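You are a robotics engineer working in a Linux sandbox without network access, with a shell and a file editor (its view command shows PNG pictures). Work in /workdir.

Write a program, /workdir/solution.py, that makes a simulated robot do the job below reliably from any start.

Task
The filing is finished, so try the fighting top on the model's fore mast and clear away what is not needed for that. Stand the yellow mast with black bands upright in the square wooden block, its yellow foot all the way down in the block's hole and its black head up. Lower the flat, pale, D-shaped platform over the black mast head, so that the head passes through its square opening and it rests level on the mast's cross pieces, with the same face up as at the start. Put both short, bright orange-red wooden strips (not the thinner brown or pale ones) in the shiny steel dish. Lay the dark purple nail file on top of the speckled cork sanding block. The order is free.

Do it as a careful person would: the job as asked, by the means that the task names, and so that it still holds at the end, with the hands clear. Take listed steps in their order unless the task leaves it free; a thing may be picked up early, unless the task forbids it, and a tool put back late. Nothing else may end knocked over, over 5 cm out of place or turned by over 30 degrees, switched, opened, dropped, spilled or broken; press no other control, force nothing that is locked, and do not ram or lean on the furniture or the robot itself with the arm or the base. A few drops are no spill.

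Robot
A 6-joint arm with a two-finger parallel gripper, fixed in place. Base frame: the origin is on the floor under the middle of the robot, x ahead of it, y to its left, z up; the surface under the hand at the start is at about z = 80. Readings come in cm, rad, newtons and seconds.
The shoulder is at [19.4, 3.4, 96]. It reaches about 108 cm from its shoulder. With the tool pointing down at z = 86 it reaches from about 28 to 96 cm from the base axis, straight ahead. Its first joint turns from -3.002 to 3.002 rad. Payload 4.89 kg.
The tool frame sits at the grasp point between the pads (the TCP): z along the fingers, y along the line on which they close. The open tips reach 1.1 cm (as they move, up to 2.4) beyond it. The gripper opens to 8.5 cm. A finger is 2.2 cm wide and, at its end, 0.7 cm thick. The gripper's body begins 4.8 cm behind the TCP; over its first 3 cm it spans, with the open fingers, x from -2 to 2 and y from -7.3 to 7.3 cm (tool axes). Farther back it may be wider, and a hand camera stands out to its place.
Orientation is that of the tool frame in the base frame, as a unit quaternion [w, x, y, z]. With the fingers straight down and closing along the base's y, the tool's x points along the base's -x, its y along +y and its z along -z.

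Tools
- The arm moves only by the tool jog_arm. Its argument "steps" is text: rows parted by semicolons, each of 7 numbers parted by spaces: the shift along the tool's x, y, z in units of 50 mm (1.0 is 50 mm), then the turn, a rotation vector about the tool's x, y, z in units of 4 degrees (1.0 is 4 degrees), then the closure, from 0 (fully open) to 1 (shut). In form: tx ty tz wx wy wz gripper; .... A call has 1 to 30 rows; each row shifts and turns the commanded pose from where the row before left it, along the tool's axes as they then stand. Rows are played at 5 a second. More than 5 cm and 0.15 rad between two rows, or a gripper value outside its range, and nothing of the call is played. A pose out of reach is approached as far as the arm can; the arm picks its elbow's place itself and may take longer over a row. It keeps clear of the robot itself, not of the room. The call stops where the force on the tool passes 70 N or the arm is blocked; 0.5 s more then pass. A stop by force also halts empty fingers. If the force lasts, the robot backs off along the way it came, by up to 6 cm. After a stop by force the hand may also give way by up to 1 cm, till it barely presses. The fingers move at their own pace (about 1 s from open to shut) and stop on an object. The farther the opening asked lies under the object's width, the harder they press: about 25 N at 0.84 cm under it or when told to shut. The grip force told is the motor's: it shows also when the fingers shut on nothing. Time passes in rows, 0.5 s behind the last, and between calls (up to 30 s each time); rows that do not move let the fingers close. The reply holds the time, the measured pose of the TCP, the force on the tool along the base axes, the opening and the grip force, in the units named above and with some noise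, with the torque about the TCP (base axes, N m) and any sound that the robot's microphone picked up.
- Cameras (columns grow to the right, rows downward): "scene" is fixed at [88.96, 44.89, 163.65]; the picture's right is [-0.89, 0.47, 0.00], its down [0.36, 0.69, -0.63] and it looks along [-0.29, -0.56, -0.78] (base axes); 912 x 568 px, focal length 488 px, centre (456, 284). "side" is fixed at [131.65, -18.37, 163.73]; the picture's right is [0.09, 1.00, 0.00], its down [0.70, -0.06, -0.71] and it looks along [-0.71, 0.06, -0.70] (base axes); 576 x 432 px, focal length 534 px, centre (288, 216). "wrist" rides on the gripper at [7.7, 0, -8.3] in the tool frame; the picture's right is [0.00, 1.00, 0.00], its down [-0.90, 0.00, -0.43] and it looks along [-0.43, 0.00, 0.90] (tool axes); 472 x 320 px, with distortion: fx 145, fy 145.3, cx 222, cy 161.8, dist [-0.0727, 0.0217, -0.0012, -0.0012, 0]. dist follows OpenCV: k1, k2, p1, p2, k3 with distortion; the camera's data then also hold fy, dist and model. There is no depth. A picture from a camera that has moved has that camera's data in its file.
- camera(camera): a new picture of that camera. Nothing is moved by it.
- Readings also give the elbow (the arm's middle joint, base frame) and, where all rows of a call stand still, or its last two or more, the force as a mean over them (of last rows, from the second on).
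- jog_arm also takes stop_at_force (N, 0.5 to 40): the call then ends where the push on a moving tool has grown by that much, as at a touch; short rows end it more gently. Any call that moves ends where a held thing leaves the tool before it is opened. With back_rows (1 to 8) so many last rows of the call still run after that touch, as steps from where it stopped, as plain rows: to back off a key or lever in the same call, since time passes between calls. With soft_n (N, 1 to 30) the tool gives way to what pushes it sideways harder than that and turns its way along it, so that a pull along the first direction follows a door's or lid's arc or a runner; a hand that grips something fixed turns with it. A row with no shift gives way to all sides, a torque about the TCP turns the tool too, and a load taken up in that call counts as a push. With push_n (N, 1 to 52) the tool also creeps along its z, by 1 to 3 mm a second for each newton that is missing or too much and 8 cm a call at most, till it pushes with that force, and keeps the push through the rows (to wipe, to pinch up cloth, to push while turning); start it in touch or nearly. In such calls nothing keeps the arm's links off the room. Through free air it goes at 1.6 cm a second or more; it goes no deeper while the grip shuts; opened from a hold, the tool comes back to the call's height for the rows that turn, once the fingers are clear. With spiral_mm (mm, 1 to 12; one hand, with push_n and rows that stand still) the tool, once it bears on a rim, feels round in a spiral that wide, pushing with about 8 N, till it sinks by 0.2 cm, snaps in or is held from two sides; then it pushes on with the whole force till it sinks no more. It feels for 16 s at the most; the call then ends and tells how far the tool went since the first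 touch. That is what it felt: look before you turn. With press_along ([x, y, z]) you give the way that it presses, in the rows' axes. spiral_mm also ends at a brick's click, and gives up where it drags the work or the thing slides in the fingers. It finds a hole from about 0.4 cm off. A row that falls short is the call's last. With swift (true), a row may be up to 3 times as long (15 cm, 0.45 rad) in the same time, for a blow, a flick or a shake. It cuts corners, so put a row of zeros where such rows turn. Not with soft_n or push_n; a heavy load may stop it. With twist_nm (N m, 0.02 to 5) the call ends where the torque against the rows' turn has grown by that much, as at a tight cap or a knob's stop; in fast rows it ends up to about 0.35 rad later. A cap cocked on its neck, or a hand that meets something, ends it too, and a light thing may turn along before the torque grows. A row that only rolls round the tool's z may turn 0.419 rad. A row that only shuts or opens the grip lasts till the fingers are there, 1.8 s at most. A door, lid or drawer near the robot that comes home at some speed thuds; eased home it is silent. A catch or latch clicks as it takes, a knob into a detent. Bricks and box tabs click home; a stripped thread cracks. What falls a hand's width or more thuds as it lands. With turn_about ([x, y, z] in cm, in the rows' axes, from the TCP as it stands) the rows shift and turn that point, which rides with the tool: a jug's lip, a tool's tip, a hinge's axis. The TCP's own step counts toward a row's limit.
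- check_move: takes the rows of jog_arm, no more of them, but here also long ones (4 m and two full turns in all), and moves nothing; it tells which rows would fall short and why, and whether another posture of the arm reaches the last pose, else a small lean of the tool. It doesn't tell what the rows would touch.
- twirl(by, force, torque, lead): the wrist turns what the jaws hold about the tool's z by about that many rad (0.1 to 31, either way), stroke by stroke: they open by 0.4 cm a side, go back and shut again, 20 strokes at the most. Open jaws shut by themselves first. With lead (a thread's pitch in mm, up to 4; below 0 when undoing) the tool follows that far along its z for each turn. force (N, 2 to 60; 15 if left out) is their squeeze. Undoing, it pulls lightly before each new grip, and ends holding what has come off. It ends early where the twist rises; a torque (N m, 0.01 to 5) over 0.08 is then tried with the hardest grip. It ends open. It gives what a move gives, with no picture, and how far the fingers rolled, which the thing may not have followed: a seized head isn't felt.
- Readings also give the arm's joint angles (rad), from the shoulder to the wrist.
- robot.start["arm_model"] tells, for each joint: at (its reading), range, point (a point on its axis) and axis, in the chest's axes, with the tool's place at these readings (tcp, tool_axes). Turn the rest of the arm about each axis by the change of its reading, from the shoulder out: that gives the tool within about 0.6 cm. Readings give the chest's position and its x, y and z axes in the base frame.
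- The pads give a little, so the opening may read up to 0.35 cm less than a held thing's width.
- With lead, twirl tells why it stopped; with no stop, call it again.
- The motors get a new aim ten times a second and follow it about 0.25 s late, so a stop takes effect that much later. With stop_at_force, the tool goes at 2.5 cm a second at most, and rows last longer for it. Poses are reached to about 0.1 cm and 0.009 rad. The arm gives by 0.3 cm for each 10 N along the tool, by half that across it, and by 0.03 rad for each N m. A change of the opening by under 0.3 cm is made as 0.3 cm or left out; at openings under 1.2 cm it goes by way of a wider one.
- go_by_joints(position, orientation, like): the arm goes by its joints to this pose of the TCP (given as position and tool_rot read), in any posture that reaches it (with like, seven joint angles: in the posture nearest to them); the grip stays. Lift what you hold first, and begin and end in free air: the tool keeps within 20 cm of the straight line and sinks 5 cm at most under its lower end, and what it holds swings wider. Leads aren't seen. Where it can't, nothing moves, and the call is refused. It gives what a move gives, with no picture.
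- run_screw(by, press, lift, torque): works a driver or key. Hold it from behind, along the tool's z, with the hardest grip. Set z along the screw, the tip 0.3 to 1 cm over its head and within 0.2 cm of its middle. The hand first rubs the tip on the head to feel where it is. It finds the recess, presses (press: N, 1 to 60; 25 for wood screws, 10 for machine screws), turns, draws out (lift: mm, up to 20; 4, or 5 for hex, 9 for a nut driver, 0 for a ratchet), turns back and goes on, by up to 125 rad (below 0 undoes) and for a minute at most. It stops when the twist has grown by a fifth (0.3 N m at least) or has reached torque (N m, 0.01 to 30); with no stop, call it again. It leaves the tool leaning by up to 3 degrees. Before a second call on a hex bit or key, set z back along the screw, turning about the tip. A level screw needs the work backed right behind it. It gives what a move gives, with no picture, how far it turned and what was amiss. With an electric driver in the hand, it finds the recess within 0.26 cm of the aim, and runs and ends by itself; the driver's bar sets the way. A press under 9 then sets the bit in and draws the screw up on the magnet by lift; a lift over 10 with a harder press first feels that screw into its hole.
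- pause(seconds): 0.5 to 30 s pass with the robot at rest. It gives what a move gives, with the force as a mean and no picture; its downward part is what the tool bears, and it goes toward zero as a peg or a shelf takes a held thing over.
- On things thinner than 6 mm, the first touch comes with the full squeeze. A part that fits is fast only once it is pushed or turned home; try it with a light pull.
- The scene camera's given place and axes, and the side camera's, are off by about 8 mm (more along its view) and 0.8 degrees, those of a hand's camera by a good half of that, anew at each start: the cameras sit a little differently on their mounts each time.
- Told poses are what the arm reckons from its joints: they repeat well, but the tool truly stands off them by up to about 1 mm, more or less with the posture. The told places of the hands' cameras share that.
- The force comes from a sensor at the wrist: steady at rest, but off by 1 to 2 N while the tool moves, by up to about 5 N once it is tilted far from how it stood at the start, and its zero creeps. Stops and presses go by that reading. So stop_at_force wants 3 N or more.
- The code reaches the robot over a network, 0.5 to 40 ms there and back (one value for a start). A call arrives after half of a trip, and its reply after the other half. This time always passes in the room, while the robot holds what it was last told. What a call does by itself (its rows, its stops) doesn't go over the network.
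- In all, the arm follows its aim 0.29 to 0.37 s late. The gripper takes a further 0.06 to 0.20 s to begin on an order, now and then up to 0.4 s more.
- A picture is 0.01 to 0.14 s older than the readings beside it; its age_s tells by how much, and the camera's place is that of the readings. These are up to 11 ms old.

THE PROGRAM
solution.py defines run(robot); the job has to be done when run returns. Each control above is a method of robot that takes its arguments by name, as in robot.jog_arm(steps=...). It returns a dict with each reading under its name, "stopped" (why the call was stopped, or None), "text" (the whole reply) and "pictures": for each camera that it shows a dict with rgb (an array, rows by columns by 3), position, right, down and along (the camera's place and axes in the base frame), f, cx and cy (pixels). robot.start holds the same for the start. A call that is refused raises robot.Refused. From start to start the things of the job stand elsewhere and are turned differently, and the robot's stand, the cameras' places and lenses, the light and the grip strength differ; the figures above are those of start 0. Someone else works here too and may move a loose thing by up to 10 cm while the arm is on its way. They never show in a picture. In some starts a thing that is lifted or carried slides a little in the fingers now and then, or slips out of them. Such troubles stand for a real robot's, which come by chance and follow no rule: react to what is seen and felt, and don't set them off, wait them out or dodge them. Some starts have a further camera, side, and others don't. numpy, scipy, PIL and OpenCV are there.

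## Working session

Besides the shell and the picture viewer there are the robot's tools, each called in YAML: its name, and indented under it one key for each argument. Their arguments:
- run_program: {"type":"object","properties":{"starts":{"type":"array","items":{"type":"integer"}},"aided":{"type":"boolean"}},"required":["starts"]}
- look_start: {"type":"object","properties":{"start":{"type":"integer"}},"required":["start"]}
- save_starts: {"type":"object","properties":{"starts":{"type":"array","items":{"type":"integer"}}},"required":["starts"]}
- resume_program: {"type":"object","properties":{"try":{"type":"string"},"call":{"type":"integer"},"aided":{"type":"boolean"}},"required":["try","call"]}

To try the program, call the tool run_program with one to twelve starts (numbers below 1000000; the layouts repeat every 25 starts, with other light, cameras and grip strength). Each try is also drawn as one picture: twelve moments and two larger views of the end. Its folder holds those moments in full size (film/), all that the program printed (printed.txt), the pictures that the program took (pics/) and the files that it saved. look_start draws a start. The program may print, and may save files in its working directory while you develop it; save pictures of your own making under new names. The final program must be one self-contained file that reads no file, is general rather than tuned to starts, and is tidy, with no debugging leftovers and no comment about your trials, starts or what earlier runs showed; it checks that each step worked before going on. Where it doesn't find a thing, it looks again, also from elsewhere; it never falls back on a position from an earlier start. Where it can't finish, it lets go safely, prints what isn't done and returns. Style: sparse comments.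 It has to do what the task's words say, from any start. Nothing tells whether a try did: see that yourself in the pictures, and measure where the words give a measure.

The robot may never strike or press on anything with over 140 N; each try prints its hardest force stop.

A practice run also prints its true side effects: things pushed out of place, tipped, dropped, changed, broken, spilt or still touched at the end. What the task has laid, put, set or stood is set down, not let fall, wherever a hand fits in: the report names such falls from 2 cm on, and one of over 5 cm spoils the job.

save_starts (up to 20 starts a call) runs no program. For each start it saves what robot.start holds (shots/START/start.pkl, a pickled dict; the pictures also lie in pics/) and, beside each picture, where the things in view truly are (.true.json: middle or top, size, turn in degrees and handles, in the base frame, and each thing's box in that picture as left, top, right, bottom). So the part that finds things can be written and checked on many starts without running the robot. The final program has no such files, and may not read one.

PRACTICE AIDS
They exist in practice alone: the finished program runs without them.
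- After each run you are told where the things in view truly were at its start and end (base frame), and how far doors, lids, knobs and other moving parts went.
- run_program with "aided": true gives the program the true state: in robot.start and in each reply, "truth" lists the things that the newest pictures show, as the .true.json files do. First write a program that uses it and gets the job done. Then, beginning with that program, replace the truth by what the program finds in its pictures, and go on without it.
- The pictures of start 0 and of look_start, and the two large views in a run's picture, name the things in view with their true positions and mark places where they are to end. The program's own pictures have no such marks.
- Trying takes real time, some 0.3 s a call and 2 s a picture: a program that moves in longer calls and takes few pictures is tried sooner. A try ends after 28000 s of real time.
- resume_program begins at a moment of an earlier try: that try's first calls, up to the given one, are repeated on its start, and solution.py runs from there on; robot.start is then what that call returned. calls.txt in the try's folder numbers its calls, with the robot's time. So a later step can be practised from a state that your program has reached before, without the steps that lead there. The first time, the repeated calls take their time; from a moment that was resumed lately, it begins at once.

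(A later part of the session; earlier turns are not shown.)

```bash
cd /workdir; cat > summ.py <<'E'
import json,pickle,glob,sys
import numpy as np
for i in sorted(int(p.split('/')[1]) for p in glob.glob('shots/*')):
    s=pickle.load(open(f'shots/{i}/start.pkl','rb'))
    print('==',i,s['position'],s['tool_rot'],s['joint angles'],s['chest position'],list(s['pictures']), 'sh',s['arm_model']['point'][1])
    for c,p in s['pictures'].items(): print('   cam',c,p['position'],p['along'],p['f'],p['rgb'].shape, p.get('dist'))
    T={}
    for c in s['pictures']:
        for t in json.load(open(f'shots/{i}/pics/000_{c}.true.json'))['things']:
            T.setdefault((t['name'],tuple(t.get('centre',t.get('top')))),(t,[]))[1].append(c)
    for k,(t,cs) in sorted(T.items()):
        if 'drill' in k[0] and 'chuck' not in k[0]: continue
        print('    ',k,t.get('size'),t.get('yaw'),t.get('tilt'),t.get('foot_top_z'),cs)
E
python3 summ.py
```

```text
== 0 [32.11, -47.74, 110.77] [0.0, 0.0, 1.0, 0.0] [-1.319, 0.087, 0.0, 1.571, 1.658, 1.571, -1.319] [0.0, 0.02, 96.01] ['scene', 'wrist', 'side'] sh [19.36, 3.44, 0.0]
   cam scene [ 88.96  44.89 163.65] [-0.2922 -0.5554 -0.7785] 487.5 (568, 912, 3) None
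   cam wrist [ 24.37 -47.71 119.03] [ 0.4316  0.0011 -0.902 ] 145.0 (320, 472, 3) [-0.0727  0.0217 -0.0012 -0.0012  0.    ]
   cam side [131.65 -18.37 163.73] [-0.7067  0.0609 -0.7049] 534.2 (432, 576, 3) None
     ('cotton rag', (38.3, -59.3, 80.1)) None None None None ['scene', 'wrist', 'side']
     ('drill chuck', (49.5, -73.5, 89.9)) None None None None ['scene', 'wrist', 'side']
     ('fighting top', (77.9, -46.0, 80.5)) [5.7, 7.4, 0.3] -72.0 0 [80.3, 80.6] ['scene', 'wrist', 'side']
     ('fore mast', (61.7, -4.8, 81.8)) [5.0, 6.4, 29.5] 45.0 85 [78.1, 85.5] ['scene', 'wrist', 'side']
     ('mast block socket', (42.4, -28.3, 80.8)) [1.2, 1.2] -135.0 None None ['scene', 'wrist', 'side']
     ('mast crosstrees', (55.0, -11.5, 82.6)) [6.0, 7.6] 45.0 None None ['scene', 'wrist', 'side']
     ('mast holding block', (42.4, -28.3, 82.1)) [7.6, 7.6, 4.2] -135.0 0 [80.0, 84.2] ['scene', 'wrist', 'side']
     ('nail file', (80.0, -23.5, 80.5)) [17.8, 1.9, 0.3] -57.0 0 [80.3, 80.6] ['scene', 'wrist', 'side']
     ('notched trestletree', (59.5, -48.6, 80.5)) [5.4, 0.5, 0.3] 111.0 0 [80.3, 80.6] ['scene', 'wrist', 'side']
     ('notched trestletree', (64.4, -47.5, 80.5)) [5.4, 0.5, 0.3] -95.0 0 [80.3, 80.6] ['scene', 'wrist', 'side']
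     ('parts dish', (24.3, -40.9, 81.0)) [6.6, 6.6] -16.0 None None ['scene', 'wrist', 'side']
     ('sanding block', (86.6, 16.2, 81.5)) [11.0, 6.2, 3.0] 33.0 0 [80.0, 83.0] ['scene', 'wrist', 'side']
     ('steel parts dish', (24.3, -40.9, 81.5)) [10.5, 10.2, 2.9] -16.0 0 [80.0, 82.9] ['scene', 'wrist', 'side']
== 1 [55.49, -7.74, 111.91] [0.0, 0.0, 1.0, 0.0] [-0.426, -0.019, 0.0, 1.651, 1.632, 1.571, -0.426] [-0.0, -0.0, 96.0] ['scene', 'wrist', 'side'] sh [11.7, 12.57, 0.0]
   cam scene [ 82.54  52.43 148.28] [-0.2693 -0.692  -0.6698] 639.4 (568, 912, 3) None
   cam wrist [ 47.71  -7.77 120.16] [ 0.43    0.0013 -0.9028] 145.0 (320, 472, 3) [-0.0727  0.0217 -0.0012 -0.0012  0.    ]
   cam side [125.59 -20.46 162.54] [-0.6574  0.0374 -0.7526] 593.5 (432, 576, 3) None
     ('black bottle cap', (82.3, -22.2, 80.7)) [1.5, 1.5, 0.7] -135.0 0 [80.3, 81.0] ['scene', 'wrist', 'side']
     ('fighting top', (76.2, -27.1, 80.5)) [5.7, 7.4, 0.3] -131.0 0 [80.3, 80.6] ['scene', 'wrist', 'side']
     ('fore mast', (61.7, -4.8, 81.8)) [5.0, 6.4, 29.5] 45.0 85 [78.1, 85.5] ['scene', 'wrist', 'side']
     ('glue tube', (81.6, -17.1, 80.7)) [1.8, 1.2, 4.3] 174.0 81 [79.8, 81.6] ['scene', 'wrist', 'side']
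     ('glue tube cap', (81.8, -15.2, 81.0)) [0.9, 0.9, 1.2] 174.0 81 [80.5, 81.6] ['scene', 'wrist', 'side']
     ('marker cap', (87.1, -12.6, 80.7)) [2.4, 1.3, 0.7] 111.0 0 [80.4, 81.0] ['scene', 'wrist', 'side']
     ('mast block socket', (42.4, -28.3, 80.8)) [1.2, 1.2] -135.0 None None ['scene', 'wrist', 'side']
     ('mast crosstrees', (55.0, -11.5, 82.6)) [6.0, 7.6] 45.0 None None ['scene', 'wrist', 'side']
     ('mast holding block', (42.4, -28.3, 82.1)) [7.6, 7.6, 4.2] -135.0 0 [80.0, 84.2] ['scene', 'wrist', 'side']
     ('nail file', (80.0, -23.5, 80.5)) [17.8, 1.9, 0.3] -57.0 0 [80.3, 80.6] ['scene', 'wrist', 'side']
     ('notched trestletree', (77.4, -44.6, 80.5)) [5.4, 0.5, 0.3] 80.0 0 [80.3, 80.6] ['scene', 'wrist', 'side']
     ('notched trestletree', (79.7, -34.1, 80.5)) [5.4, 0.5, 0.3] 122.0 0 [80.3, 80.6] ['scene', 'wrist', 'side']
     ('parts dish', (15.0, -41.7, 81.0)) [6.6, 6.6] 88.0 None None ['scene', 'wrist', 'side']
     ('pin vice', (78.6, -16.3, 81.0)) [8.1, 1.4, 1.4] -67.0 9 [80.2, 81.7] ['scene', 'wrist', 'side']
     ('sanding block', (80.6, 8.4, 81.5)) [11.0, 6.2, 3.0] -65.0 0 [80.0, 83.0] ['scene', 'wrist', 'side']
     ('walnut batten', (69.2, -28.5, 80.4)) [6.6, 0.3, 0.2] -174.0 0 [80.3, 80.5] ['scene', 'wrist', 'side']
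== 2 [56.78, -6.6, 102.91] [0.0, 0.0, 1.0, 0.0] [-0.394, 0.044, 0.0, 1.82, 1.866, 1.571, -0.394] [0.0, -0.0, 96.01] ['scene', 'wrist', 'side'] sh [11.3, 12.74, 0.0]
   cam scene [ 1.0554e+02 -1.4000e-01  1.7153e+02] [-0.4525 -0.1835 -0.8727] 674.1 (568, 912, 3) None
   cam wrist [ 49.    -6.55 111.16] [ 0.4302 -0.0012 -0.9028] 145.0 (320, 472, 3) [-0.0727  0.0217 -0.0012 -0.0012  0.    ]
   cam side [ 33.8  -90.24 154.67] [ 0.2689  0.6631 -0.6986] 411.2 (432, 576, 3) None
     ('black bottle cap', (82.3, -22.2, 80.7)) [1.5, 1.5, 0.7] -135.0 0 [80.3, 81.0] ['scene', 'wrist', 'side']
     ('fighting top', (76.2, -27.1, 80.5)) [5.7, 7.4, 0.3] -131.0 0 [80.3, 80.6] ['scene', 'wrist', 'side']
     ('fore mast', (61.7, -4.8, 81.8)) [5.0, 6.4, 29.5] 45.0 85 [78.1, 85.5] ['scene', 'wrist', 'side']
     ('glue tube', (81.6, -17.1, 80.7)) [1.8, 1.2, 4.3] 174.0 81 [79.8, 81.6] ['scene', 'wrist', 'side']
     ('glue tube cap', (81.8, -15.2, 81.0)) [0.9, 0.9, 1.2] 174.0 81 [80.5, 81.6] ['scene', 'wrist', 'side']
     ('marker cap', (87.1, -12.6, 80.7)) [2.4, 1.3, 0.7] 111.0 0 [80.4, 81.0] ['scene', 'wrist', 'side']
     ('mast block socket', (42.4, -28.3, 80.8)) [1.2, 1.2] -135.0 None None ['scene', 'wrist', 'side']
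     ('mast crosstrees', (55.0, -11.5, 82.6)) [6.0, 7.6] 45.0 None None ['scene', 'wrist', 'side']
     ('mast holding block', (42.4, -28.3, 82.1)) [7.6, 7.6, 4.2] -135.0 0 [80.0, 84.2] ['scene', 'wrist', 'side']
     ('nail file', (80.0, -23.5, 80.5)) [17.8, 1.9, 0.3] -57.0 0 [80.3, 80.6] ['scene', 'wrist', 'side']
     ('notched trestletree', (80.8, -37.9, 80.5)) [5.4, 0.5, 0.3] -6.0 0 [80.3, 80.6] ['scene', 'wrist', 'side']
     ('notched trestletree', (84.4, -41.1, 80.5)) [5.4, 0.5, 0.3] 28.0 0 [80.3, 80.6] ['scene', 'wrist', 'side']
     ('parts dish', (25.8, -48.9, 81.0)) [6.6, 6.6] 42.0 None None ['scene', 'wrist', 'side']
     ('pin vice', (78.6, -16.3, 81.0)) [8.1, 1.4, 1.4] -67.0 9 [80.2, 81.7] ['scene', 'wrist', 'side']
     ('sanding block', (82.7, 6.2, 81.5)) [11.0, 6.2, 3.0] 162.0 0 [80.0, 83.0] ['scene', 'wrist', 'side']
     ('walnut batten', (69.2, -28.5, 80.4)) [6.6, 0.3, 0.2] -174.0 0 [80.3, 80.5] ['scene', 'wrist', 'side']
== 3 [55.55, 15.39, 104.71] [0.001, 0.0, 1.0, 0.0] [0.04, 0.049, 0.0, 1.77, 1.82, 1.571, 0.04] [0.01, -0.0, 95.99] ['scene', 'wrist', 'side'] sh [5.45, 13.79, 0.0]
   cam scene [-13.7  -79.39 148.43] [ 0.6205  0.4654 -0.6312] 516.7 (568, 912, 3) None
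   cam wrist [ 47.92  15.41 112.94] [ 0.431  -0.     -0.9024] 145.0 (320, 472, 3) [-0.0727  0.0217 -0.0012 -0.0012  0.    ]
   cam side [ 70.42 -84.33 177.99] [-0.1995  0.5519 -0.8097] 473.8 (432, 576, 3) None
     ('fighting top', (76.2, -34.2, 80.5)) [5.7, 7.4, 0.3] -131.0 0 [80.3, 80.6] ['scene', 'wrist', 'side']
     ('fore mast', (61.7, -11.9, 81.8)) [5.0, 6.4, 29.5] 45.0 85 [78.1, 85.5] ['scene', 'wrist', 'side']
     ('mast block socket', (42.4, -35.4, 80.8)) [1.2, 1.2] -135.0 None None ['scene', 'wrist', 'side']
     ('mast crosstrees', (55.0, -18.6, 82.6)) [6.0, 7.6] 45.0 None None ['scene', 'wrist', 'side']
     ('nail file', (79.9, -30.6, 80.5)) [17.8, 1.9, 0.3] -57.0 0 [80.3, 80.6] ['scene', 'wrist', 'side']
     ('notched trestletree', (59.5, -57.4, 80.5)) [5.4, 0.5, 0.3] -141.0 0 [80.3, 80.6] ['scene', 'wrist', 'side']
     ('notched trestletree', (72.0, -52.5, 80.5)) [5.4, 0.5, 0.3] -128.0 0 [80.3, 80.6] ['scene', 'wrist', 'side']
     ('parts dish', (18.6, -59.2, 81.0)) [6.6, 6.6] -68.0 None None ['scene', 'wrist', 'side']
     ('sanding block', (82.5, 11.8, 81.5)) [11.0, 6.2, 3.0] -160.0 0 [80.0, 83.0] ['scene', 'wrist', 'side']
== 4 [41.48, -19.14, 108.26] [-0.001, 0.0, 1.0, 0.0] [-0.833, -0.258, 0.0, 1.948, 1.688, 1.573, -0.833] [0.03, -0.01, 96.01] ['scene', 'wrist', 'side'] sh [16.21, 9.28, 0.0]
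   cam scene [113.03  -9.67 168.5 ] [-0.5619 -0.0724 -0.824 ] 693.5 (568, 912, 3) None
   cam wrist [ 33.73 -19.1  116.57] [ 0.4293 -0.0011 -0.9031] 145.0 (320, 472, 3) [-0.0727  0.0217 -0.0012 -0.0012  0.    ]
   cam side [ 52.48  63.24 140.86] [ 0.0805 -0.8432 -0.5316] 556.8 (432, 576, 3) None
     ('empty zip bag', (65.5, -32.9, 80.4)) None None None None ['scene', 'wrist', 'side']
     ('fighting top', (72.7, -23.5, 80.5)) [5.7, 7.4, 0.3] -131.0 0 [80.3, 80.6] ['scene', 'wrist', 'side']
     ('fore mast', (58.1, -1.3, 81.8)) [5.0, 6.4, 29.5] 45.0 85 [78.1, 85.5] ['scene', 'wrist', 'side']
     ('mast block socket', (38.9, -24.7, 80.8)) [1.2, 1.2] -135.0 None None ['scene', 'wrist', 'side']
     ('mast crosstrees', (51.4, -7.9, 82.6)) [6.0, 7.6] 45.0 None None ['scene', 'wrist', 'side']
     ('mast holding block', (38.9, -24.7, 82.1)) [7.6, 7.6, 4.2] -135.0 0 [80.0, 84.2] ['scene', 'wrist', 'side']
     ('nail file', (76.4, -20.0, 80.5)) [17.8, 1.9, 0.3] -57.0 0 [80.3, 80.6] ['scene', 'wrist', 'side']
     ('notched trestletree', (57.5, -53.2, 80.5)) [5.4, 0.5, 0.3] 83.0 0 [80.3, 80.6] ['scene', 'wrist', 'side']
     ('notched trestletree', (79.8, -36.5, 80.5)) [5.4, 0.5, 0.3] 101.0 0 [80.3, 80.6] ['scene', 'wrist', 'side']
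     ('parts dish', (23.6, -25.9, 81.0)) [6.6, 6.6] -47.0 None None ['scene', 'wrist', 'side']
     ('pin vice', (75.1, -12.7, 81.0)) [8.1, 1.4, 1.4] -67.0 9 [80.2, 81.7] ['scene', 'wrist', 'side']
     ('sanding block', (83.0, 10.5, 81.5)) [11.0, 6.2, 3.0] 47.0 0 [80.0, 83.0] ['scene', 'wrist', 'side']
     ('steel parts dish', (23.6, -25.9, 81.5)) [10.5, 10.2, 2.9] -47.0 0 [80.0, 82.9] ['scene', 'wrist', 'side']
     ('walnut batten', (65.7, -25.0, 80.4)) [6.6, 0.3, 0.2] -174.0 0 [80.3, 80.5] ['scene', 'wrist', 'side']
== 5 [48.92, 7.64, 111.42] [-0.001, -0.001, 1.0, 0.0] [-0.136, -0.18, 0.0, 1.806, 1.625, 1.571, -0.138] [0.01, -0.01, 96.0] ['scene', 'wrist', 'side'] sh [7.88, 13.67, 0.0]
   cam scene [ 48.8  -69.18 171.18] [ 0.0994  0.5589 -0.8233] 532.1 (568, 912, 3) None
   cam wrist [ 41.33   7.67 119.69] [ 0.4297  0.001  -0.903 ] 145.0 (320, 472, 3) [-0.0727  0.0217 -0.0012 -0.0012  0.    ]
   cam side [ 96.58  29.16 171.14] [-0.345  -0.3655 -0.8645] 418.5 (432, 576, 3) None
     ('fighting top', (83.3, -27.1, 80.5)) [5.7, 7.4, 0.3] -131.0 0 [80.3, 80.6] ['scene', 'wrist', 'side']
     ('fore mast', (68.7, -4.8, 81.8)) [5.0, 6.4, 29.5] 45.0 85 [78.1, 85.5] ['scene', 'wrist', 'side']
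     ('mast block socket', (49.5, -28.3, 80.8)) [1.2, 1.2] -135.0 None None ['scene', 'wrist', 'side']
     ('mast crosstrees', (62.1, -11.5, 82.6)) [6.0, 7.6] 45.0 None None ['scene', 'wrist', 'side']
     ('nail file', (87.0, -23.5, 80.5)) [17.8, 1.9, 0.3] -57.0 0 [80.3, 80.6] ['scene', 'wrist', 'side']
     ('notched trestletree', (71.1, -26.7, 80.5)) [5.4, 0.5, 0.3] 82.0 0 [80.3, 80.6] ['scene', 'wrist', 'side']
     ('notched trestletree', (71.9, -52.2, 80.5)) [5.4, 0.5, 0.3] -84.0 0 [80.3, 80.6] ['scene', 'wrist', 'side']
     ('parts dish', (27.6, -35.6, 81.0)) [6.6, 6.6] 56.0 None None ['scene', 'wrist', 'side']
     ('sanding block', (80.7, 20.0, 81.5)) [11.0, 6.2, 3.0] -139.0 0 [80.0, 83.0] ['scene', 'wrist', 'side']
== 6 [32.65, -28.38, 105.35] [0.0, -0.001, 1.0, -0.001] [-1.168, -0.286, 0.0, 2.042, 1.758, 1.571, -1.169] [-0.02, -0.01, 96.01] ['scene', 'wrist', 'side'] sh [18.7, 5.41, 0.0]
   cam scene [100.43  17.65 172.67] [-0.3995 -0.2996 -0.8664] 610.8 (568, 912, 3) None
   cam wrist [ 24.91 -28.34 113.62] [ 4.305e-01  3.000e-04 -9.026e-01] 145.0 (320, 472, 3) [-0.0727  0.0217 -0.0012 -0.0012  0.    ]
   cam side [ 62.7   67.64 193.03] [-0.0367 -0.5968 -0.8016] 593.5 (432, 576, 3) None
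     ('cotton rag', (34.8, -55.7, 80.1)) None None None None ['scene', 'wrist', 'side']
     ('empty zip bag', (65.5, -32.9, 80.4)) None None None None ['scene', 'wrist', 'side']
     ('fighting top', (72.7, -23.5, 80.5)) [5.7, 7.4, 0.3] -131.0 0 [80.3, 80.6] ['scene', 'wrist', 'side']
     ('fore mast', (58.1, -1.3, 81.8)) [5.0, 6.4, 29.5] 45.0 85 [78.1, 85.5] ['scene', 'wrist', 'side']
     ('mast block socket', (38.9, -24.7, 80.8)) [1.2, 1.2] -135.0 None None ['scene', 'wrist', 'side']
     ('mast crosstrees', (51.4, -7.9, 82.6)) [6.0, 7.6] 45.0 None None ['scene', 'wrist', 'side']
     ('mast holding block', (38.9, -24.7, 82.1)) [7.6, 7.6, 4.2] -135.0 0 [80.0, 84.2] ['scene', 'wrist', 'side']
     ('nail file', (76.4, -20.0, 80.5)) [17.8, 1.9, 0.3] -57.0 0 [80.3, 80.6] ['scene', 'wrist', 'side']
     ('notched trestletree', (76.6, -40.1, 80.5)) [5.4, 0.5, 0.3] 144.0 0 [80.3, 80.6] ['scene', 'wrist', 'side']
     ('notched trestletree', (89.7, -32.2, 80.5)) [5.4, 0.5, 0.3] -61.0 0 [80.3, 80.6] ['scene', 'wrist', 'side']
     ('parts dish', (20.7, -43.8, 81.0)) [6.6, 6.6] 161.0 None None ['scene', 'wrist', 'side']
     ('sanding block', (76.2, 15.8, 81.5)) [11.0, 6.2, 3.0] 71.0 0 [80.0, 83.0] ['scene', 'wrist', 'side']
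     ('steel parts dish', (20.7, -43.8, 81.5)) [10.5, 10.2, 2.9] 161.0 0 [80.0, 82.9] ['scene', 'wrist', 'side']
     ('walnut batten', (65.7, -25.0, 80.4)) [6.6, 0.3, 0.2] -174.0 0 [80.3, 80.5] ['scene', 'wrist', 'side']
== 7 [52.11, -20.92, 113.29] [0.003, -0.002, 1.0, 0.001] [-0.696, -0.01, 0.0, 1.607, 1.599, 1.566, -0.698] [0.01, -0.02, 95.98] ['scene', 'wrist', 'side'] sh [14.85, 10.59, 0.0]
   cam scene [-19.84 -54.77 151.51] [ 0.665   0.3213 -0.6742] 524.3 (568, 912, 3) None
   cam wrist [ 44.43 -20.9  121.52] [ 0.4331  0.0034 -0.9014] 145.0 (320, 472, 3) [-0.0727  0.0217 -0.0012 -0.0012  0.    ]
   cam side [ 77.78  28.54 174.98] [-0.1856 -0.4291 -0.884 ] 405.6 (432, 576, 3) None
     ('black bottle cap', (82.3, -22.2, 80.7)) [1.5, 1.5, 0.7] -135.0 0 [80.3, 81.0] ['scene', 'wrist', 'side']
     ('empty zip bag', (69.1, -36.5, 80.4)) None None None None ['scene', 'wrist', 'side']
     ('fighting top', (80.9, -45.4, 80.5)) [5.7, 7.4, 0.3] -130.0 0 [80.3, 80.6] ['scene', 'wrist', 'side']
     ('fore mast', (61.7, -4.8, 81.8)) [5.0, 6.4, 29.5] 45.0 85 [78.1, 85.5] ['scene', 'wrist', 'side']
     ('glue tube', (81.6, -17.1, 80.7)) [1.8, 1.2, 4.3] 174.0 81 [79.8, 81.6] ['scene', 'wrist', 'side']
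     ('mast block socket', (42.4, -28.3, 80.8)) [1.2, 1.2] -135.0 None None ['scene', 'wrist', 'side']
     ('mast crosstrees', (55.0, -11.5, 82.6)) [6.0, 7.6] 45.0 None None ['scene', 'wrist', 'side']
     ('mast holding block', (42.4, -28.3, 82.1)) [7.6, 7.6, 4.2] -135.0 0 [80.0, 84.2] ['scene', 'wrist', 'side']
     ('nail file', (79.9, -23.5, 80.5)) [17.8, 1.9, 0.3] -57.0 0 [80.3, 80.6] ['scene', 'wrist', 'side']
     ('notched trestletree', (53.5, -48.8, 80.5)) [5.4, 0.5, 0.3] -138.0 0 [80.3, 80.6] ['scene', 'wrist', 'side']
     ('notched trestletree', (70.2, -50.6, 80.5)) [5.4, 0.5, 0.3] 25.0 0 [80.3, 80.6] ['scene', 'wrist', 'side']
     ('parts dish', (15.2, -45.6, 81.0)) [6.6, 6.6] 97.0 None None ['scene', 'wrist', 'side']
     ('pin vice', (78.6, -16.3, 81.0)) [8.1, 1.4, 1.4] -67.0 9 [80.2, 81.7] ['scene', 'wrist', 'side']
     ('sanding block', (74.4, 13.4, 81.5)) [11.0, 6.2, 3.0] -163.0 0 [80.0, 83.0] ['scene', 'wrist', 'side']
     ('walnut batten', (69.2, -28.5, 80.4)) [6.6, 0.3, 0.2] -174.0 0 [80.3, 80.5] ['scene', 'wrist', 'side']
== 8 [53.2, 18.49, 111.6] [0.0, 0.0, 1.0, 0.0] [0.106, -0.005, 0.0, 1.646, 1.641, 1.571, 0.106] [0.01, -0.02, 96.01] ['scene', 'wrist', 'side'] sh [4.54, 13.72, 0.0]
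   cam scene [130.88  25.98 146.86] [-0.7033 -0.3467 -0.6207] 750.0 (568, 912, 3) None
   cam wrist [ 45.38  18.54 119.82] [ 4.298e-01 -2.000e-04 -9.029e-01] 145.0 (320, 472, 3) [-0.0727  0.0217 -0.0012 -0.0012  0.    ]
   cam side [-47.04 -88.57 163.73] [ 0.6994  0.4492 -0.5559] 582.2 (432, 576, 3) None
     ('fighting top', (76.2, -27.1, 80.5)) [5.7, 7.4, 0.3] -131.0 0 [80.3, 80.6] ['scene', 'wrist', 'side']
     ('fore mast', (61.7, -4.8, 81.8)) [5.0, 6.4, 29.5] 45.0 85 [78.1, 85.5] ['scene', 'wrist', 'side']
     ('mast block socket', (42.4, -28.3, 80.8)) [1.2, 1.2] -135.0 None None ['scene', 'wrist', 'side']
     ('mast crosstrees', (55.0, -11.5, 82.6)) [6.0, 7.6] 45.0 None None ['scene', 'wrist', 'side']
     ('nail file', (79.9, -23.5, 80.5)) [17.8, 1.9, 0.3] -57.0 0 [80.3, 80.6] ['scene', 'wrist', 'side']
     ('notched trestletree', (70.2, -54.4, 80.5)) [5.4, 0.5, 0.3] 175.0 0 [80.3, 80.6] ['scene', 'wrist', 'side']
     ('notched trestletree', (82.0, -41.4, 80.5)) [5.4, 0.5, 0.3] -151.0 0 [80.3, 80.6] ['scene', 'wrist', 'side']
     ('parts dish', (17.7, -56.4, 81.0)) [6.6, 6.6] -110.0 None None ['scene', 'wrist', 'side']
     ('sanding block', (80.3, 19.8, 81.5)) [11.0, 6.2, 3.0] 173.0 0 [80.0, 83.0] ['scene', 'wrist', 'side']
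== 9 [43.13, -33.7, 103.13] [0.0, 0.0, 1.0, 0.0] [-1.009, 0.017, 0.0, 1.841, 1.859, 1.571, -1.009] [0.01, -0.01, 95.98] ['scene', 'wrist', 'side'] sh [17.67, 7.36, 0.0]
   cam scene [ 80.68  65.12 151.81] [-0.2125 -0.6866 -0.6953] 565.5 (568, 912, 3) None
   cam wrist [ 35.35 -33.73 111.4 ] [ 0.4295 -0.     -0.9031] 145.0 (320, 472, 3) [-0.0727  0.0217 -0.0012 -0.0012  0.    ]
   cam side [ 21.43  57.02 151.92] [ 0.444  -0.6764 -0.5877] 492.7 (432, 576, 3) None
     ('cotton rag', (38.3, -52.2, 80.1)) None None None None ['scene', 'wrist', 'side']
     ('empty zip bag', (69.1, -29.4, 80.4)) None None None None ['scene', 'wrist', 'side']
     ('fighting top', (76.2, -20.0, 80.5)) [5.7, 7.4, 0.3] -131.0 0 [80.3, 80.6] ['scene', 'wrist', 'side']
     ('fore mast', (61.7, 2.3, 81.8)) [5.0, 6.4, 29.5] 45.0 85 [78.1, 85.5] ['scene', 'wrist', 'side']
     ('mast block socket', (42.4, -21.2, 80.8)) [1.2, 1.2] -135.0 None None ['scene', 'wrist', 'side']
     ('mast crosstrees', (55.0, -4.4, 82.6)) [6.0, 7.6] 45.0 None None ['scene', 'wrist', 'side']
     ('mast holding block', (42.4, -21.2, 82.1)) [7.6, 7.6, 4.2] -135.0 0 [80.0, 84.2] ['scene', 'wrist', 'side']
     ('nail file', (80.0, -16.4, 80.5)) [17.8, 1.9, 0.3] -57.0 0 [80.3, 80.6] ['scene', 'wrist', 'side']
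     ('notched trestletree', (70.2, -13.9, 80.5)) [5.4, 0.5, 0.3] -20.0 0 [80.3, 80.6] ['scene', 'wrist', 'side']
     ('notched trestletree', (70.9, -39.6, 80.5)) [5.4, 0.5, 0.3] 83.0 0 [80.3, 80.6] ['scene', 'wrist', 'side']
     ('parts dish', (25.2, -36.9, 81.0)) [6.6, 6.6] 35.0 None None ['scene', 'wrist', 'side']
     ('sanding block', (85.9, 23.1, 81.5)) [11.0, 6.2, 3.0] -4.0 0 [80.0, 83.0] ['scene', 'wrist', 'side']
     ('steel parts dish', (25.2, -36.9, 81.5)) [10.5, 10.2, 2.9] 35.0 0 [80.0, 82.9] ['scene', 'wrist', 'side']
== 10 [57.2, -5.08, 107.72] [0.0, 0.0, 1.0, 0.0] [-0.363, 0.024, 0.0, 1.716, 1.74, 1.571, -0.363] [0.01, 0.01, 96.0] ['scene', 'wrist', 'side'] sh [10.9, 12.9, 0.0]
   cam scene [ -0.82 -73.33 150.86] [ 0.5645  0.5111 -0.6482] 505.3 (568, 912, 3) None
   cam wrist [ 49.59  -5.15 115.96] [ 4.302e-01 -8.000e-04 -9.027e-01] 145.0 (320, 472, 3) [-0.0727  0.0217 -0.0012 -0.0012  0.    ]
   cam side [130.68  39.59 150.84] [-0.6057 -0.4393 -0.6634] 458.6 (432, 576, 3) None
     ('black bottle cap', (85.9, -18.6, 80.7)) [1.5, 1.5, 0.7] -135.0 0 [80.3, 81.0] ['scene', 'wrist', 'side']
     ('empty zip bag', (72.6, -32.9, 80.4)) None None None None ['scene', 'wrist', 'side']
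     ('fighting top', (83.2, -38.9, 80.5)) [5.7, 7.4, 0.3] 170.0 0 [80.3, 80.6] ['scene', 'wrist', 'side']
     ('fore mast', (65.2, -1.3, 81.8)) [5.0, 6.4, 29.5] 45.0 85 [78.1, 85.5] ['scene', 'wrist', 'side']
     ('glue tube', (85.2, -13.6, 80.7)) [1.8, 1.2, 4.3] 174.0 81 [79.8, 81.6] ['scene', 'wrist', 'side']
     ('mast block socket', (46.0, -24.7, 80.8)) [1.2, 1.2] -135.0 None None ['scene', 'wrist', 'side']
     ('mast crosstrees', (58.5, -7.9, 82.6)) [6.0, 7.6] 45.0 None None ['scene', 'wrist', 'side']
     ('mast holding block', (46.0, -24.7, 82.1)) [7.6, 7.6, 4.2] -135.0 0 [80.0, 84.2] ['scene', 'wrist', 'side']
     ('nail file', (83.5, -20.0, 80.5)) [17.8, 1.9, 0.3] -57.0 0 [80.3, 80.6] ['scene', 'wrist', 'side']
     ('notched trestletree', (62.2, -44.9, 80.5)) [5.4, 0.5, 0.3] 27.0 0 [80.3, 80.6] ['scene', 'wrist', 'side']
     ('notched trestletree', (71.4, -17.4, 80.5)) [5.4, 0.5, 0.3] 11.0 0 [80.3, 80.6] ['scene', 'wrist', 'side']
     ('paper scrap', (87.9, -17.4, 80.4)) None None None None ['scene', 'wrist', 'side']
     ('parts dish', (21.0, -42.2, 81.0)) [6.6, 6.6] 110.0 None None ['scene', 'wrist', 'side']
     ('pin vice', (82.2, -12.7, 81.0)) [8.1, 1.4, 1.4] -67.0 9 [80.2, 81.7] ['scene', 'wrist', 'side']
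     ('sanding block', (93.1, 21.5, 81.5)) [11.0, 6.2, 3.0] 77.0 0 [80.0, 83.0] ['scene', 'wrist', 'side']
     ('walnut batten', (72.7, -25.0, 80.4)) [6.6, 0.3, 0.2] -174.0 0 [80.3, 80.5] ['scene', 'wrist', 'side']
== 11 [55.5, -7.7, 113.5] [0.0, 0.0, 1.0, -0.001] [-0.424, -0.023, 0.0, 1.613, 1.592, 1.573, -0.424] [0.0, -0.02, 96.0] ['scene', 'wrist', 'side'] sh [11.69, 12.57, 0.0]
   cam scene [124.    19.22 171.48] [-0.5322 -0.2365 -0.8129] 638.2 (568, 912, 3) None
   cam wrist [ 47.74  -7.76 121.74] [ 0.4291 -0.0017 -0.9033] 145.0 (320, 472, 3) [-0.0727  0.0217 -0.0012 -0.0012  0.    ]
   cam side [ 44.76 -86.97 168.42] [ 0.0982  0.6798 -0.7268] 455.7 (432, 576, 3) None
     ('fighting top', (79.8, -23.5, 80.5)) [5.7, 7.4, 0.3] -131.0 0 [80.3, 80.6] ['scene', 'wrist', 'side']
     ('fore mast', (65.2, -1.3, 81.8)) [5.0, 6.4, 29.5] 45.0 85 [78.1, 85.5] ['scene', 'wrist', 'side']
     ('glue tube', (85.2, -13.6, 80.7)) [1.8, 1.2, 4.3] 174.0 81 [79.8, 81.6] ['scene', 'wrist', 'side']
     ('glue tube cap', (85.4, -11.7, 81.0)) [0.9, 0.9, 1.2] 174.0 81 [80.5, 81.6] ['scene', 'wrist', 'side']
     ('mast block socket', (46.0, -24.7, 80.8)) [1.2, 1.2] -135.0 None None ['scene', 'wrist', 'side']
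     ('mast crosstrees', (58.5, -7.9, 82.6)) [6.0, 7.6] 45.0 None None ['scene', 'wrist', 'side']
     ('mast holding block', (46.0, -24.7, 82.1)) [7.6, 7.6, 4.2] -135.0 0 [80.0, 84.2] ['scene', 'wrist', 'side']
     ('nail file', (83.5, -20.0, 80.5)) [17.8, 1.9, 0.3] -57.0 0 [80.3, 80.6] ['scene', 'wrist', 'side']
     ('notched trestletree', (69.5, -45.6, 80.5)) [5.4, 0.5, 0.3] 9.0 0 [80.3, 80.6] ['scene', 'wrist', 'side']
     ('notched trestletree', (85.3, -38.2, 80.5)) [5.4, 0.5, 0.3] -120.0 0 [80.3, 80.6] ['scene', 'wrist', 'side']
     ('parts dish', (19.0, -40.1, 81.0)) [6.6, 6.6] -89.0 None None ['scene', 'wrist', 'side']
     ('pin vice', (82.2, -12.7, 81.0)) [8.1, 1.4, 1.4] -67.0 9 [80.2, 81.7] ['scene', 'wrist', 'side']
     ('sanding block', (89.4, 23.8, 81.5)) [11.0, 6.2, 3.0] -160.0 0 [80.0, 83.0] ['scene', 'wrist', 'side']
     ('walnut batten', (72.7, -25.0, 80.4)) [6.6, 0.3, 0.2] -174.0 0 [80.3, 80.5] ['scene', 'wrist', 'side']
== 12 [52.66, 19.21, 111.29] [0.0, 0.0, 1.0, 0.0] [0.122, -0.01, 0.0, 1.658, 1.648, 1.571, 0.122] [-0.01, -0.01, 96.01] ['scene', 'wrist', 'side'] sh [4.33, 13.7, 0.0]
   cam scene [ 11.81 -60.52 174.29] [ 0.4085  0.3573 -0.8399] 447.8 (568, 912, 3) None
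   cam wrist [ 45.18  19.32 119.18] [ 0.4301  0.001  -0.9027] 145.0 (320, 472, 3) [-0.0727  0.0217 -0.0012 -0.0012  0.    ]
   cam side [103.56  19.37 174.25] [-0.3941 -0.2868 -0.8732] 421.5 (432, 576, 3) None
     ('fighting top', (77.2, -26.9, 80.5)) [5.7, 7.4, 0.3] 34.0 1 [80.3, 80.8] ['scene', 'wrist', 'side']
     ('fore mast', (61.7, -4.8, 81.8)) [5.0, 6.4, 29.5] 45.0 85 [78.1, 85.5] ['scene', 'wrist', 'side']
     ('mast block socket', (42.4, -28.3, 80.8)) [1.2, 1.2] -135.0 None None ['scene', 'wrist', 'side']
     ('mast crosstrees', (55.0, -11.5, 82.6)) [6.0, 7.6] 45.0 None None ['scene', 'wrist', 'side']
     ('nail file', (79.9, -23.5, 80.5)) [17.8, 1.9, 0.3] -57.0 0 [80.3, 80.6] ['scene', 'wrist', 'side']
     ('notched trestletree', (66.5, -48.9, 80.5)) [5.4, 0.5, 0.3] 119.0 0 [80.3, 80.6] ['scene', 'wrist', 'side']
     ('notched trestletree', (74.4, -45.7, 80.5)) [5.4, 0.5, 0.3] 178.0 0 [80.3, 80.6] ['scene', 'wrist', 'side']
     ('parts dish', (21.0, -51.1, 81.0)) [6.6, 6.6] -144.0 None None ['scene', 'wrist', 'side']
     ('sanding block', (89.6, 12.8, 81.5)) [11.0, 6.2, 3.0] 160.0 0 [80.0, 83.0] ['scene', 'wrist', 'side']
== 13 [55.94, 3.97, 106.17] [-0.001, 0.0, 1.0, -0.001] [-0.19, -0.002, 0.0, 1.78, 1.777, 1.573, -0.19] [-0.0, 0.01, 96.01] ['scene', 'wrist', 'side'] sh [8.62, 13.55, 0.0]
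   cam scene [108.45 -19.87 167.74] [-0.5919  0.0271 -0.8056] 753.8 (568, 912, 3) None
   cam wrist [ 48.28   3.88 114.44] [ 4.289e-01 -8.000e-04 -9.034e-01] 145.0 (320, 472, 3) [-0.0727  0.0217 -0.0012 -0.0012  0.    ]
   cam side [ 50.25 -86.25 158.85] [-0.0508  0.6718 -0.739 ] 433.8 (432, 576, 3) None
     ('black bottle cap', (75.3, -22.2, 80.7)) [1.5, 1.5, 0.7] -135.0 0 [80.3, 81.0] ['scene', 'wrist', 'side']
     ('fighting top', (69.1, -27.1, 80.5)) [5.7, 7.4, 0.3] -131.0 0 [80.3, 80.6] ['scene', 'wrist', 'side']
     ('fore mast', (54.6, -4.8, 81.8)) [5.0, 6.4, 29.5] 45.0 85 [78.1, 85.5] ['scene', 'wrist', 'side']
     ('glue tube', (74.6, -17.1, 80.7)) [1.8, 1.2, 4.3] 174.0 81 [79.8, 81.6] ['scene', 'wrist', 'side']
     ('glue tube cap', (74.7, -15.2, 81.0)) [0.9, 0.9, 1.2] 174.0 81 [80.5, 81.6] ['scene', 'wrist', 'side']
     ('marker cap', (80.0, -12.6, 80.7)) [2.4, 1.3, 0.7] 111.0 0 [80.4, 81.0] ['scene', 'wrist', 'side']
     ('mast block socket', (35.4, -28.3, 80.8)) [1.2, 1.2] -135.0 None None ['scene', 'wrist', 'side']
     ('mast crosstrees', (47.9, -11.5, 82.6)) [6.0, 7.6] 45.0 None None ['scene', 'wrist', 'side']
     ('nail file', (72.9, -23.5, 80.5)) [17.8, 1.9, 0.3] -57.0 0 [80.3, 80.6] ['scene', 'wrist', 'side']
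     ('notched trestletree', (50.7, -54.4, 80.5)) [5.4, 0.5, 0.3] 69.0 0 [80.3, 80.6] ['scene', 'wrist', 'side']
     ('notched trestletree', (66.7, -46.3, 80.5)) [5.4, 0.5, 0.3] 29.0 0 [80.3, 80.6] ['scene', 'wrist', 'side']
     ('paper scrap', (77.3, -21.0, 80.4)) None None None None ['scene', 'wrist', 'side']
     ('parts dish', (23.1, -45.5, 81.0)) [6.6, 6.6] 12.0 None None ['scene', 'wrist', 'side']
     ('pin vice', (71.6, -16.3, 81.0)) [8.1, 1.4, 1.4] -67.0 9 [80.2, 81.7] ['scene', 'wrist', 'side']
     ('sanding block', (71.5, 11.7, 81.5)) [11.0, 6.2, 3.0] -114.0 0 [80.0, 83.0] ['scene', 'wrist', 'side']
     ('steel rule', (80.0, -13.5, 80.3)) [15.6, 1.6, 0.1] 106.0 0 [80.3, 80.4] ['scene', 'wrist', 'side']
== 14 [48.91, -31.94, 107.34] [0.0, 0.0, 1.0, 0.0] [-0.894, 0.075, 0.0, 1.67, 1.745, 1.571, -0.892] [0.01, -0.0, 96.02] ['scene', 'wrist', 'side'] sh [16.75, 8.66, 0.0]
   cam scene [ 94.36  78.61 225.57] [-0.2328 -0.5428 -0.807 ] 780.3 (568, 912, 3) None
   cam wrist [ 41.14 -31.87 115.63] [ 0.4308 -0.0019 -0.9025] 145.0 (320, 472, 3) [-0.0727  0.0217 -0.0012 -0.0012  0.    ]
   cam side [125.72   7.29 147.41] [-0.7288 -0.243  -0.6402] 532.3 (432, 576, 3) None
     ('cotton rag', (34.8, -55.7, 80.1)) None None None None ['scene', 'wrist', 'side']
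     ('cutting mat', (76.7, -34.3, 80.1)) [60.0, 45.0, 0.3] -135.0 0 [80.0, 80.3] ['scene', 'wrist', 'side']
     ('empty zip bag', (65.5, -32.9, 80.4)) None None None None ['scene', 'wrist', 'side']
     ('fighting top', (74.8, -43.3, 80.5)) [5.7, 7.4, 0.3] -70.0 0 [80.3, 80.6] ['scene', 'wrist', 'side']
     ('fore mast', (58.1, -1.3, 81.8)) [5.0, 6.4, 29.5] 45.0 85 [78.1, 85.5] ['scene', 'wrist', 'side']
     ('mast block socket', (38.9, -24.7, 80.8)) [1.2, 1.2] -135.0 None None ['scene', 'wrist', 'side']
     ('mast crosstrees', (51.4, -8.0, 82.6)) [6.0, 7.6] 45.0 None None ['scene', 'wrist', 'side']
     ('mast holding block', (38.9, -24.7, 82.1)) [7.6, 7.6, 4.2] -135.0 0 [80.0, 84.2] ['scene', 'wrist', 'side']
     ('nail file', (76.4, -20.0, 80.5)) [17.8, 1.9, 0.3] -57.0 0 [80.3, 80.6] ['scene', 'wrist', 'side']
     ('notched trestletree', (58.8, -48.2, 80.5)) [5.4, 0.5, 0.3] -42.0 0 [80.3, 80.6] ['scene', 'wrist', 'side']
     ('notched trestletree', (70.9, -24.0, 80.5)) [5.4, 0.5, 0.3] 125.0 0 [80.3, 80.6] ['scene', 'wrist', 'side']
     ('parts dish', (18.5, -49.2, 81.0)) [6.6, 6.6] 16.0 None None ['scene', 'wrist', 'side']
     ('sanding block', (77.8, 8.5, 81.5)) [11.0, 6.2, 3.0] 1.0 0 [80.0, 83.0] ['scene', 'wrist', 'side']
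     ('walnut batten', (65.7, -25.0, 80.4)) [6.6, 0.3, 0.2] -174.0 0 [80.3, 80.5] ['scene', 'wrist', 'side']
```

```bash
cd /workdir; mkdir -p v; cat > mont.py <<'E'
import pickle,sys,numpy as np,cv2
from PIL import Image
ims=[]
for i in range(1,5):
    s=pickle.load(open(f'shots/{i}/start.pkl','rb'))
    ims.append(s['pictures']['scene']['rgb'])
Image.fromarray(np.vstack([np.hstack(ims[:2]),np.hstack(ims[2:])])).save('v/m1.png')
ims=[]
for i in range(0,12):
    s=pickle.load(open(f'shots/{i}/start.pkl','rb'))
    ims.append(s['pictures']['wrist']['rgb'])
Image.fromarray(np.vstack([np.hstack(ims[k:k+3]) for k in range(0,12,3)])).save('v/m2.png')
E
python3 mont.py
```

```text
(no output)
```

View /workdir/v/m1.png

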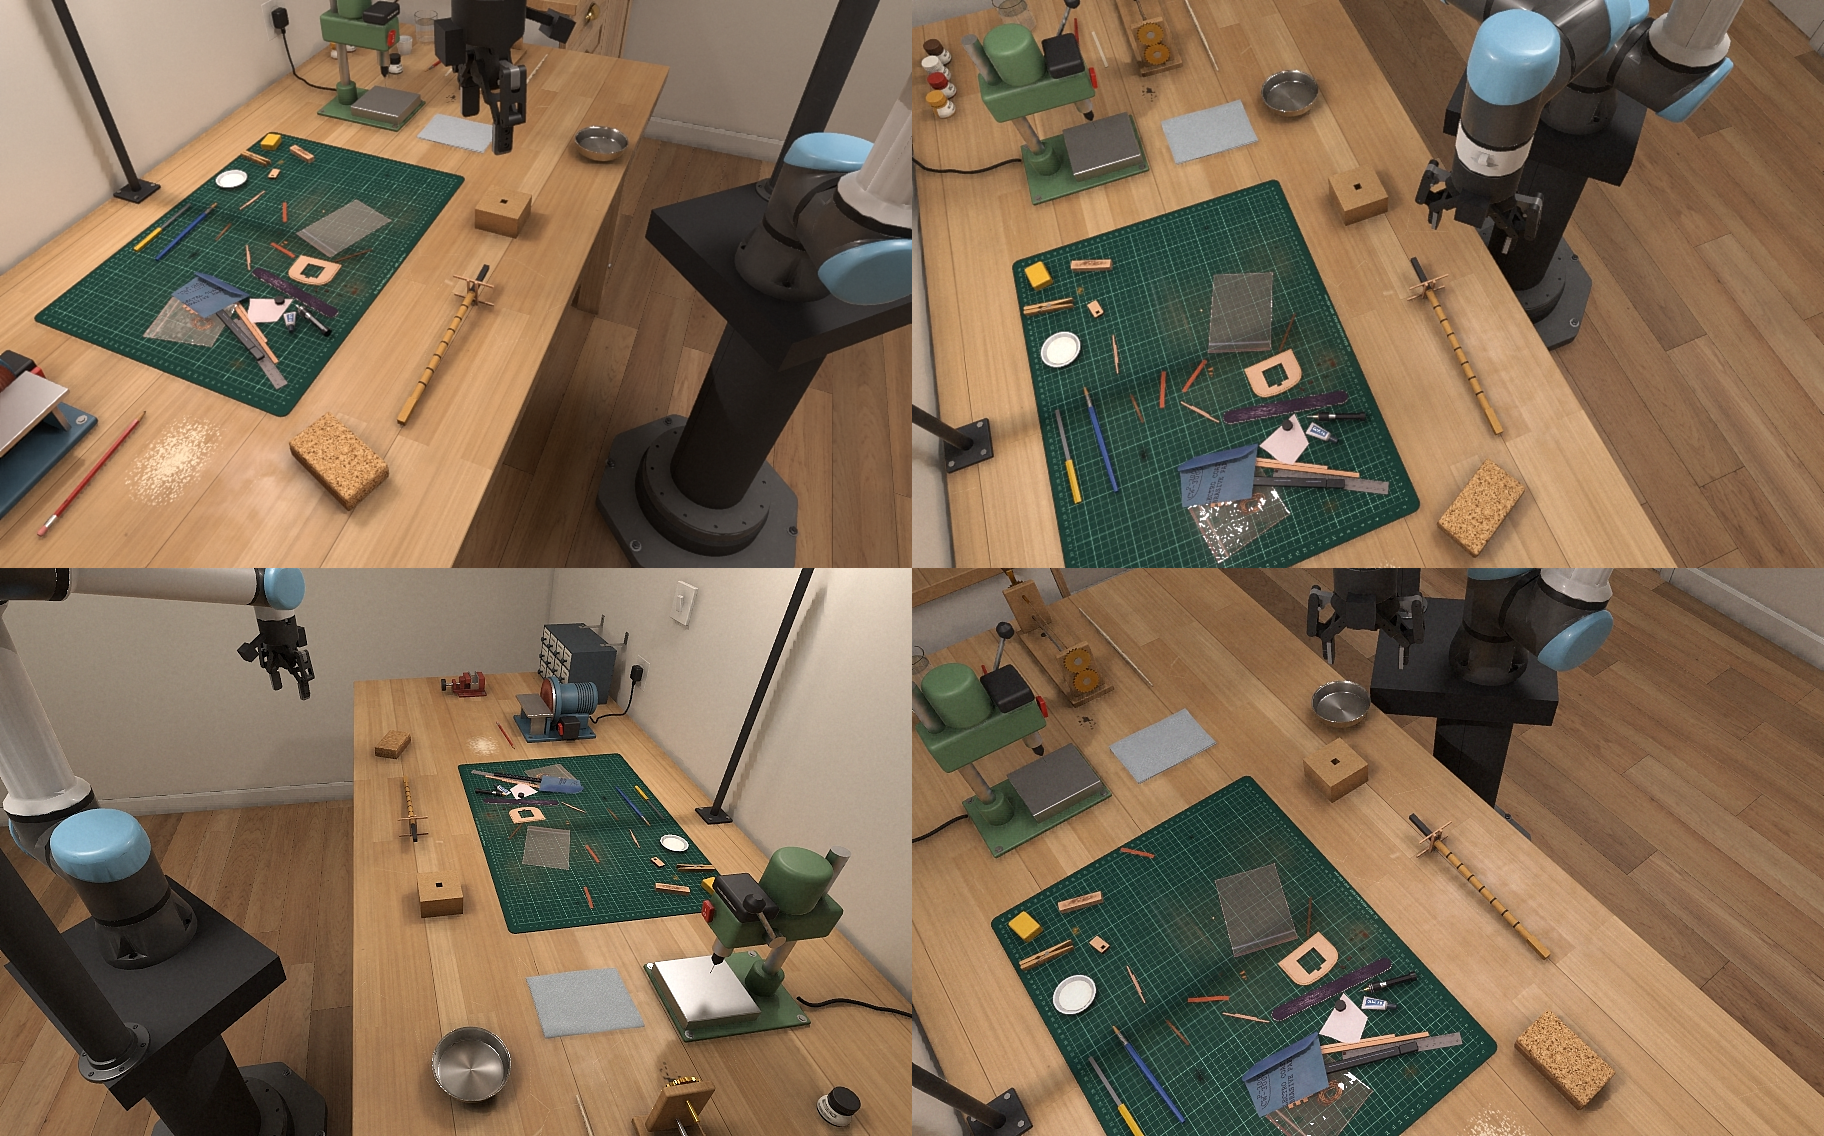

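View /workdir/v/m2.png

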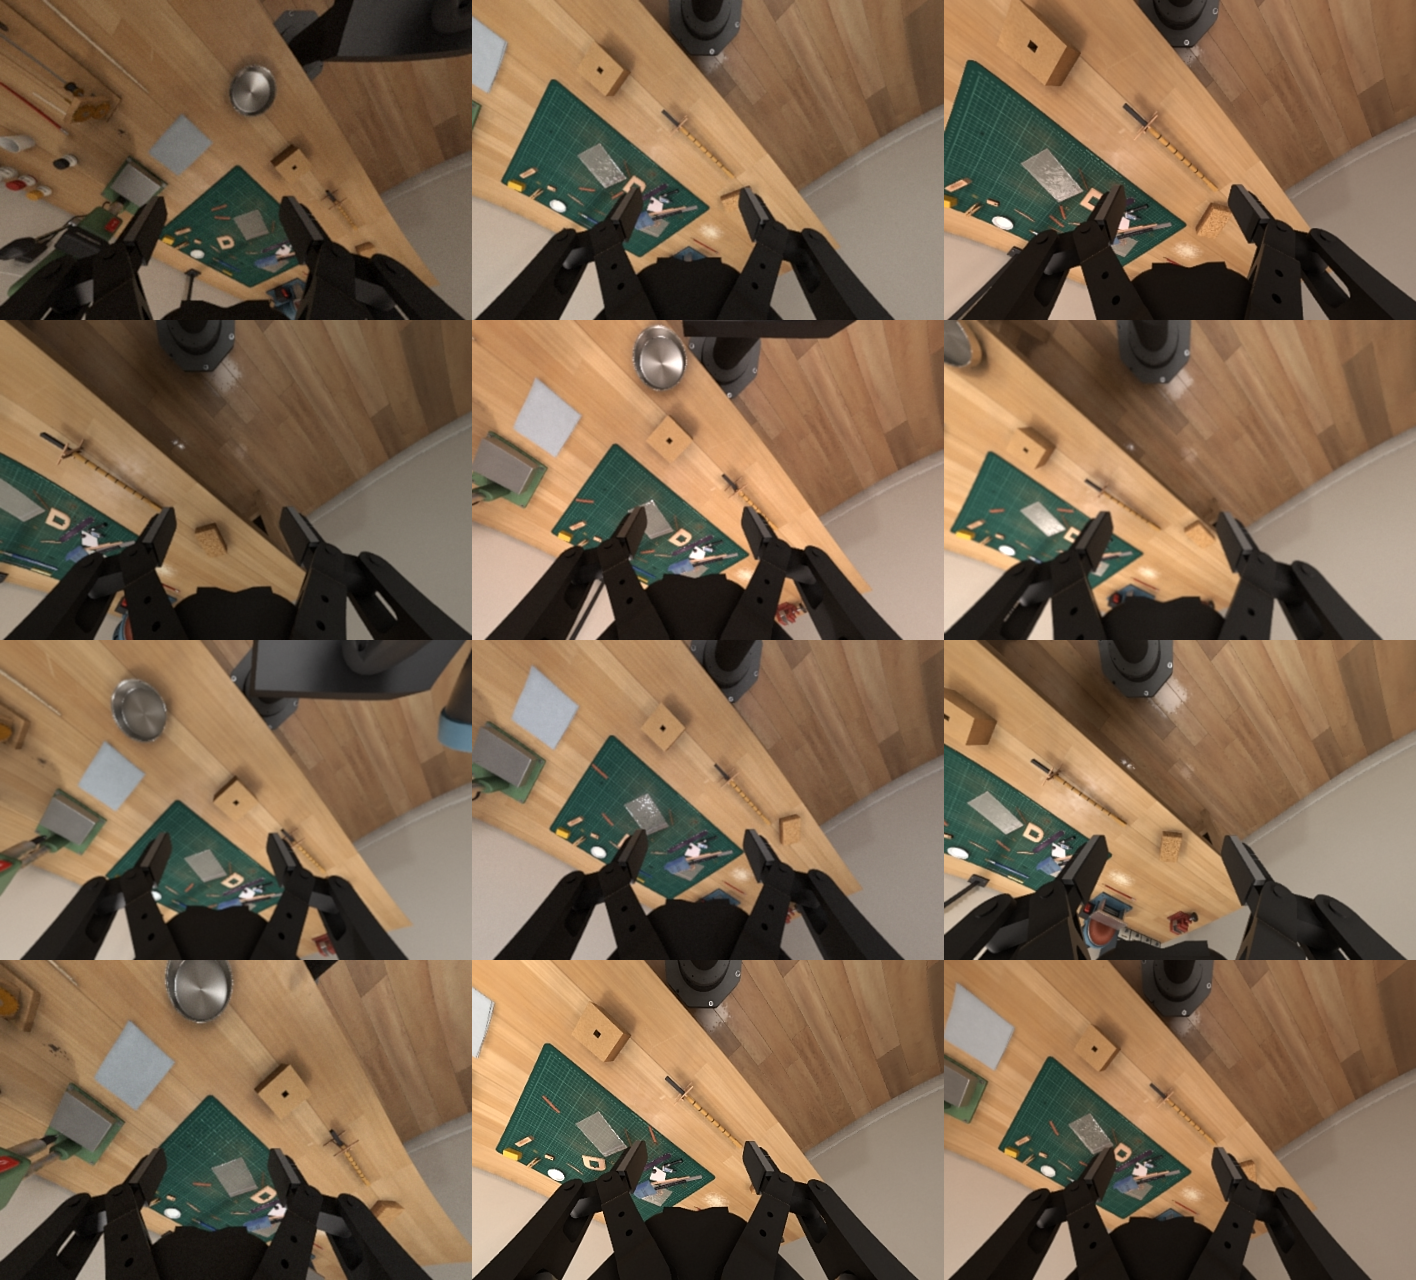

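```bash
cd /workdir; cat > crops.py <<'E'
import pickle,sys,json,glob,numpy as np,cv2
from PIL import Image
name=sys.argv[1]; out=sys.argv[2]; n=int(sys.argv[3]); S=int(sys.argv[4])
c=[]
for p in glob.glob('shots/*'):
    s=pickle.load(open(p+'/start.pkl','rb'))
    for cam in s['pictures']:
        for t in json.load(open(f'{p}/pics/000_{cam}.true.json'))['things']:
            if t['name']==name and 'box' in t:
                b=t['box']; c.append((max(b[2]-b[0],b[3]-b[1]),p,cam,b,s['pictures'][cam]['rgb']))
c.sort(key=lambda x:-x[0])
ims=[]
for sz,p,cam,b,rgb in c[:n]:
    cx,cy=(b[0]+b[2])//2,(b[1]+b[3])//2; r=sz//2+12
    pad=cv2.copyMakeBorder(rgb,200,200,200,200,cv2.BORDER_CONSTANT)
    im=cv2.resize(pad[cy-r+200:cy+r+200,cx-r+200:cx+r+200],(S,S),interpolation=cv2.INTER_CUBIC)
    cv2.putText(im,p+cam,(5,15),0,0.5,(255,255,0)); ims.append(im)
k=1800//S
while len(ims)%k: ims.append(ims[0]*0)
Image.fromarray(np.vstack([np.hstack(ims[i:i+k]) for i in range(0,len(ims),k)])).save(out)
E
python3 crops.py "fore mast" v/c1.png 4 900; python3 crops.py "fighting top" v/c2.png 8 450
```

```text
(no output)
```

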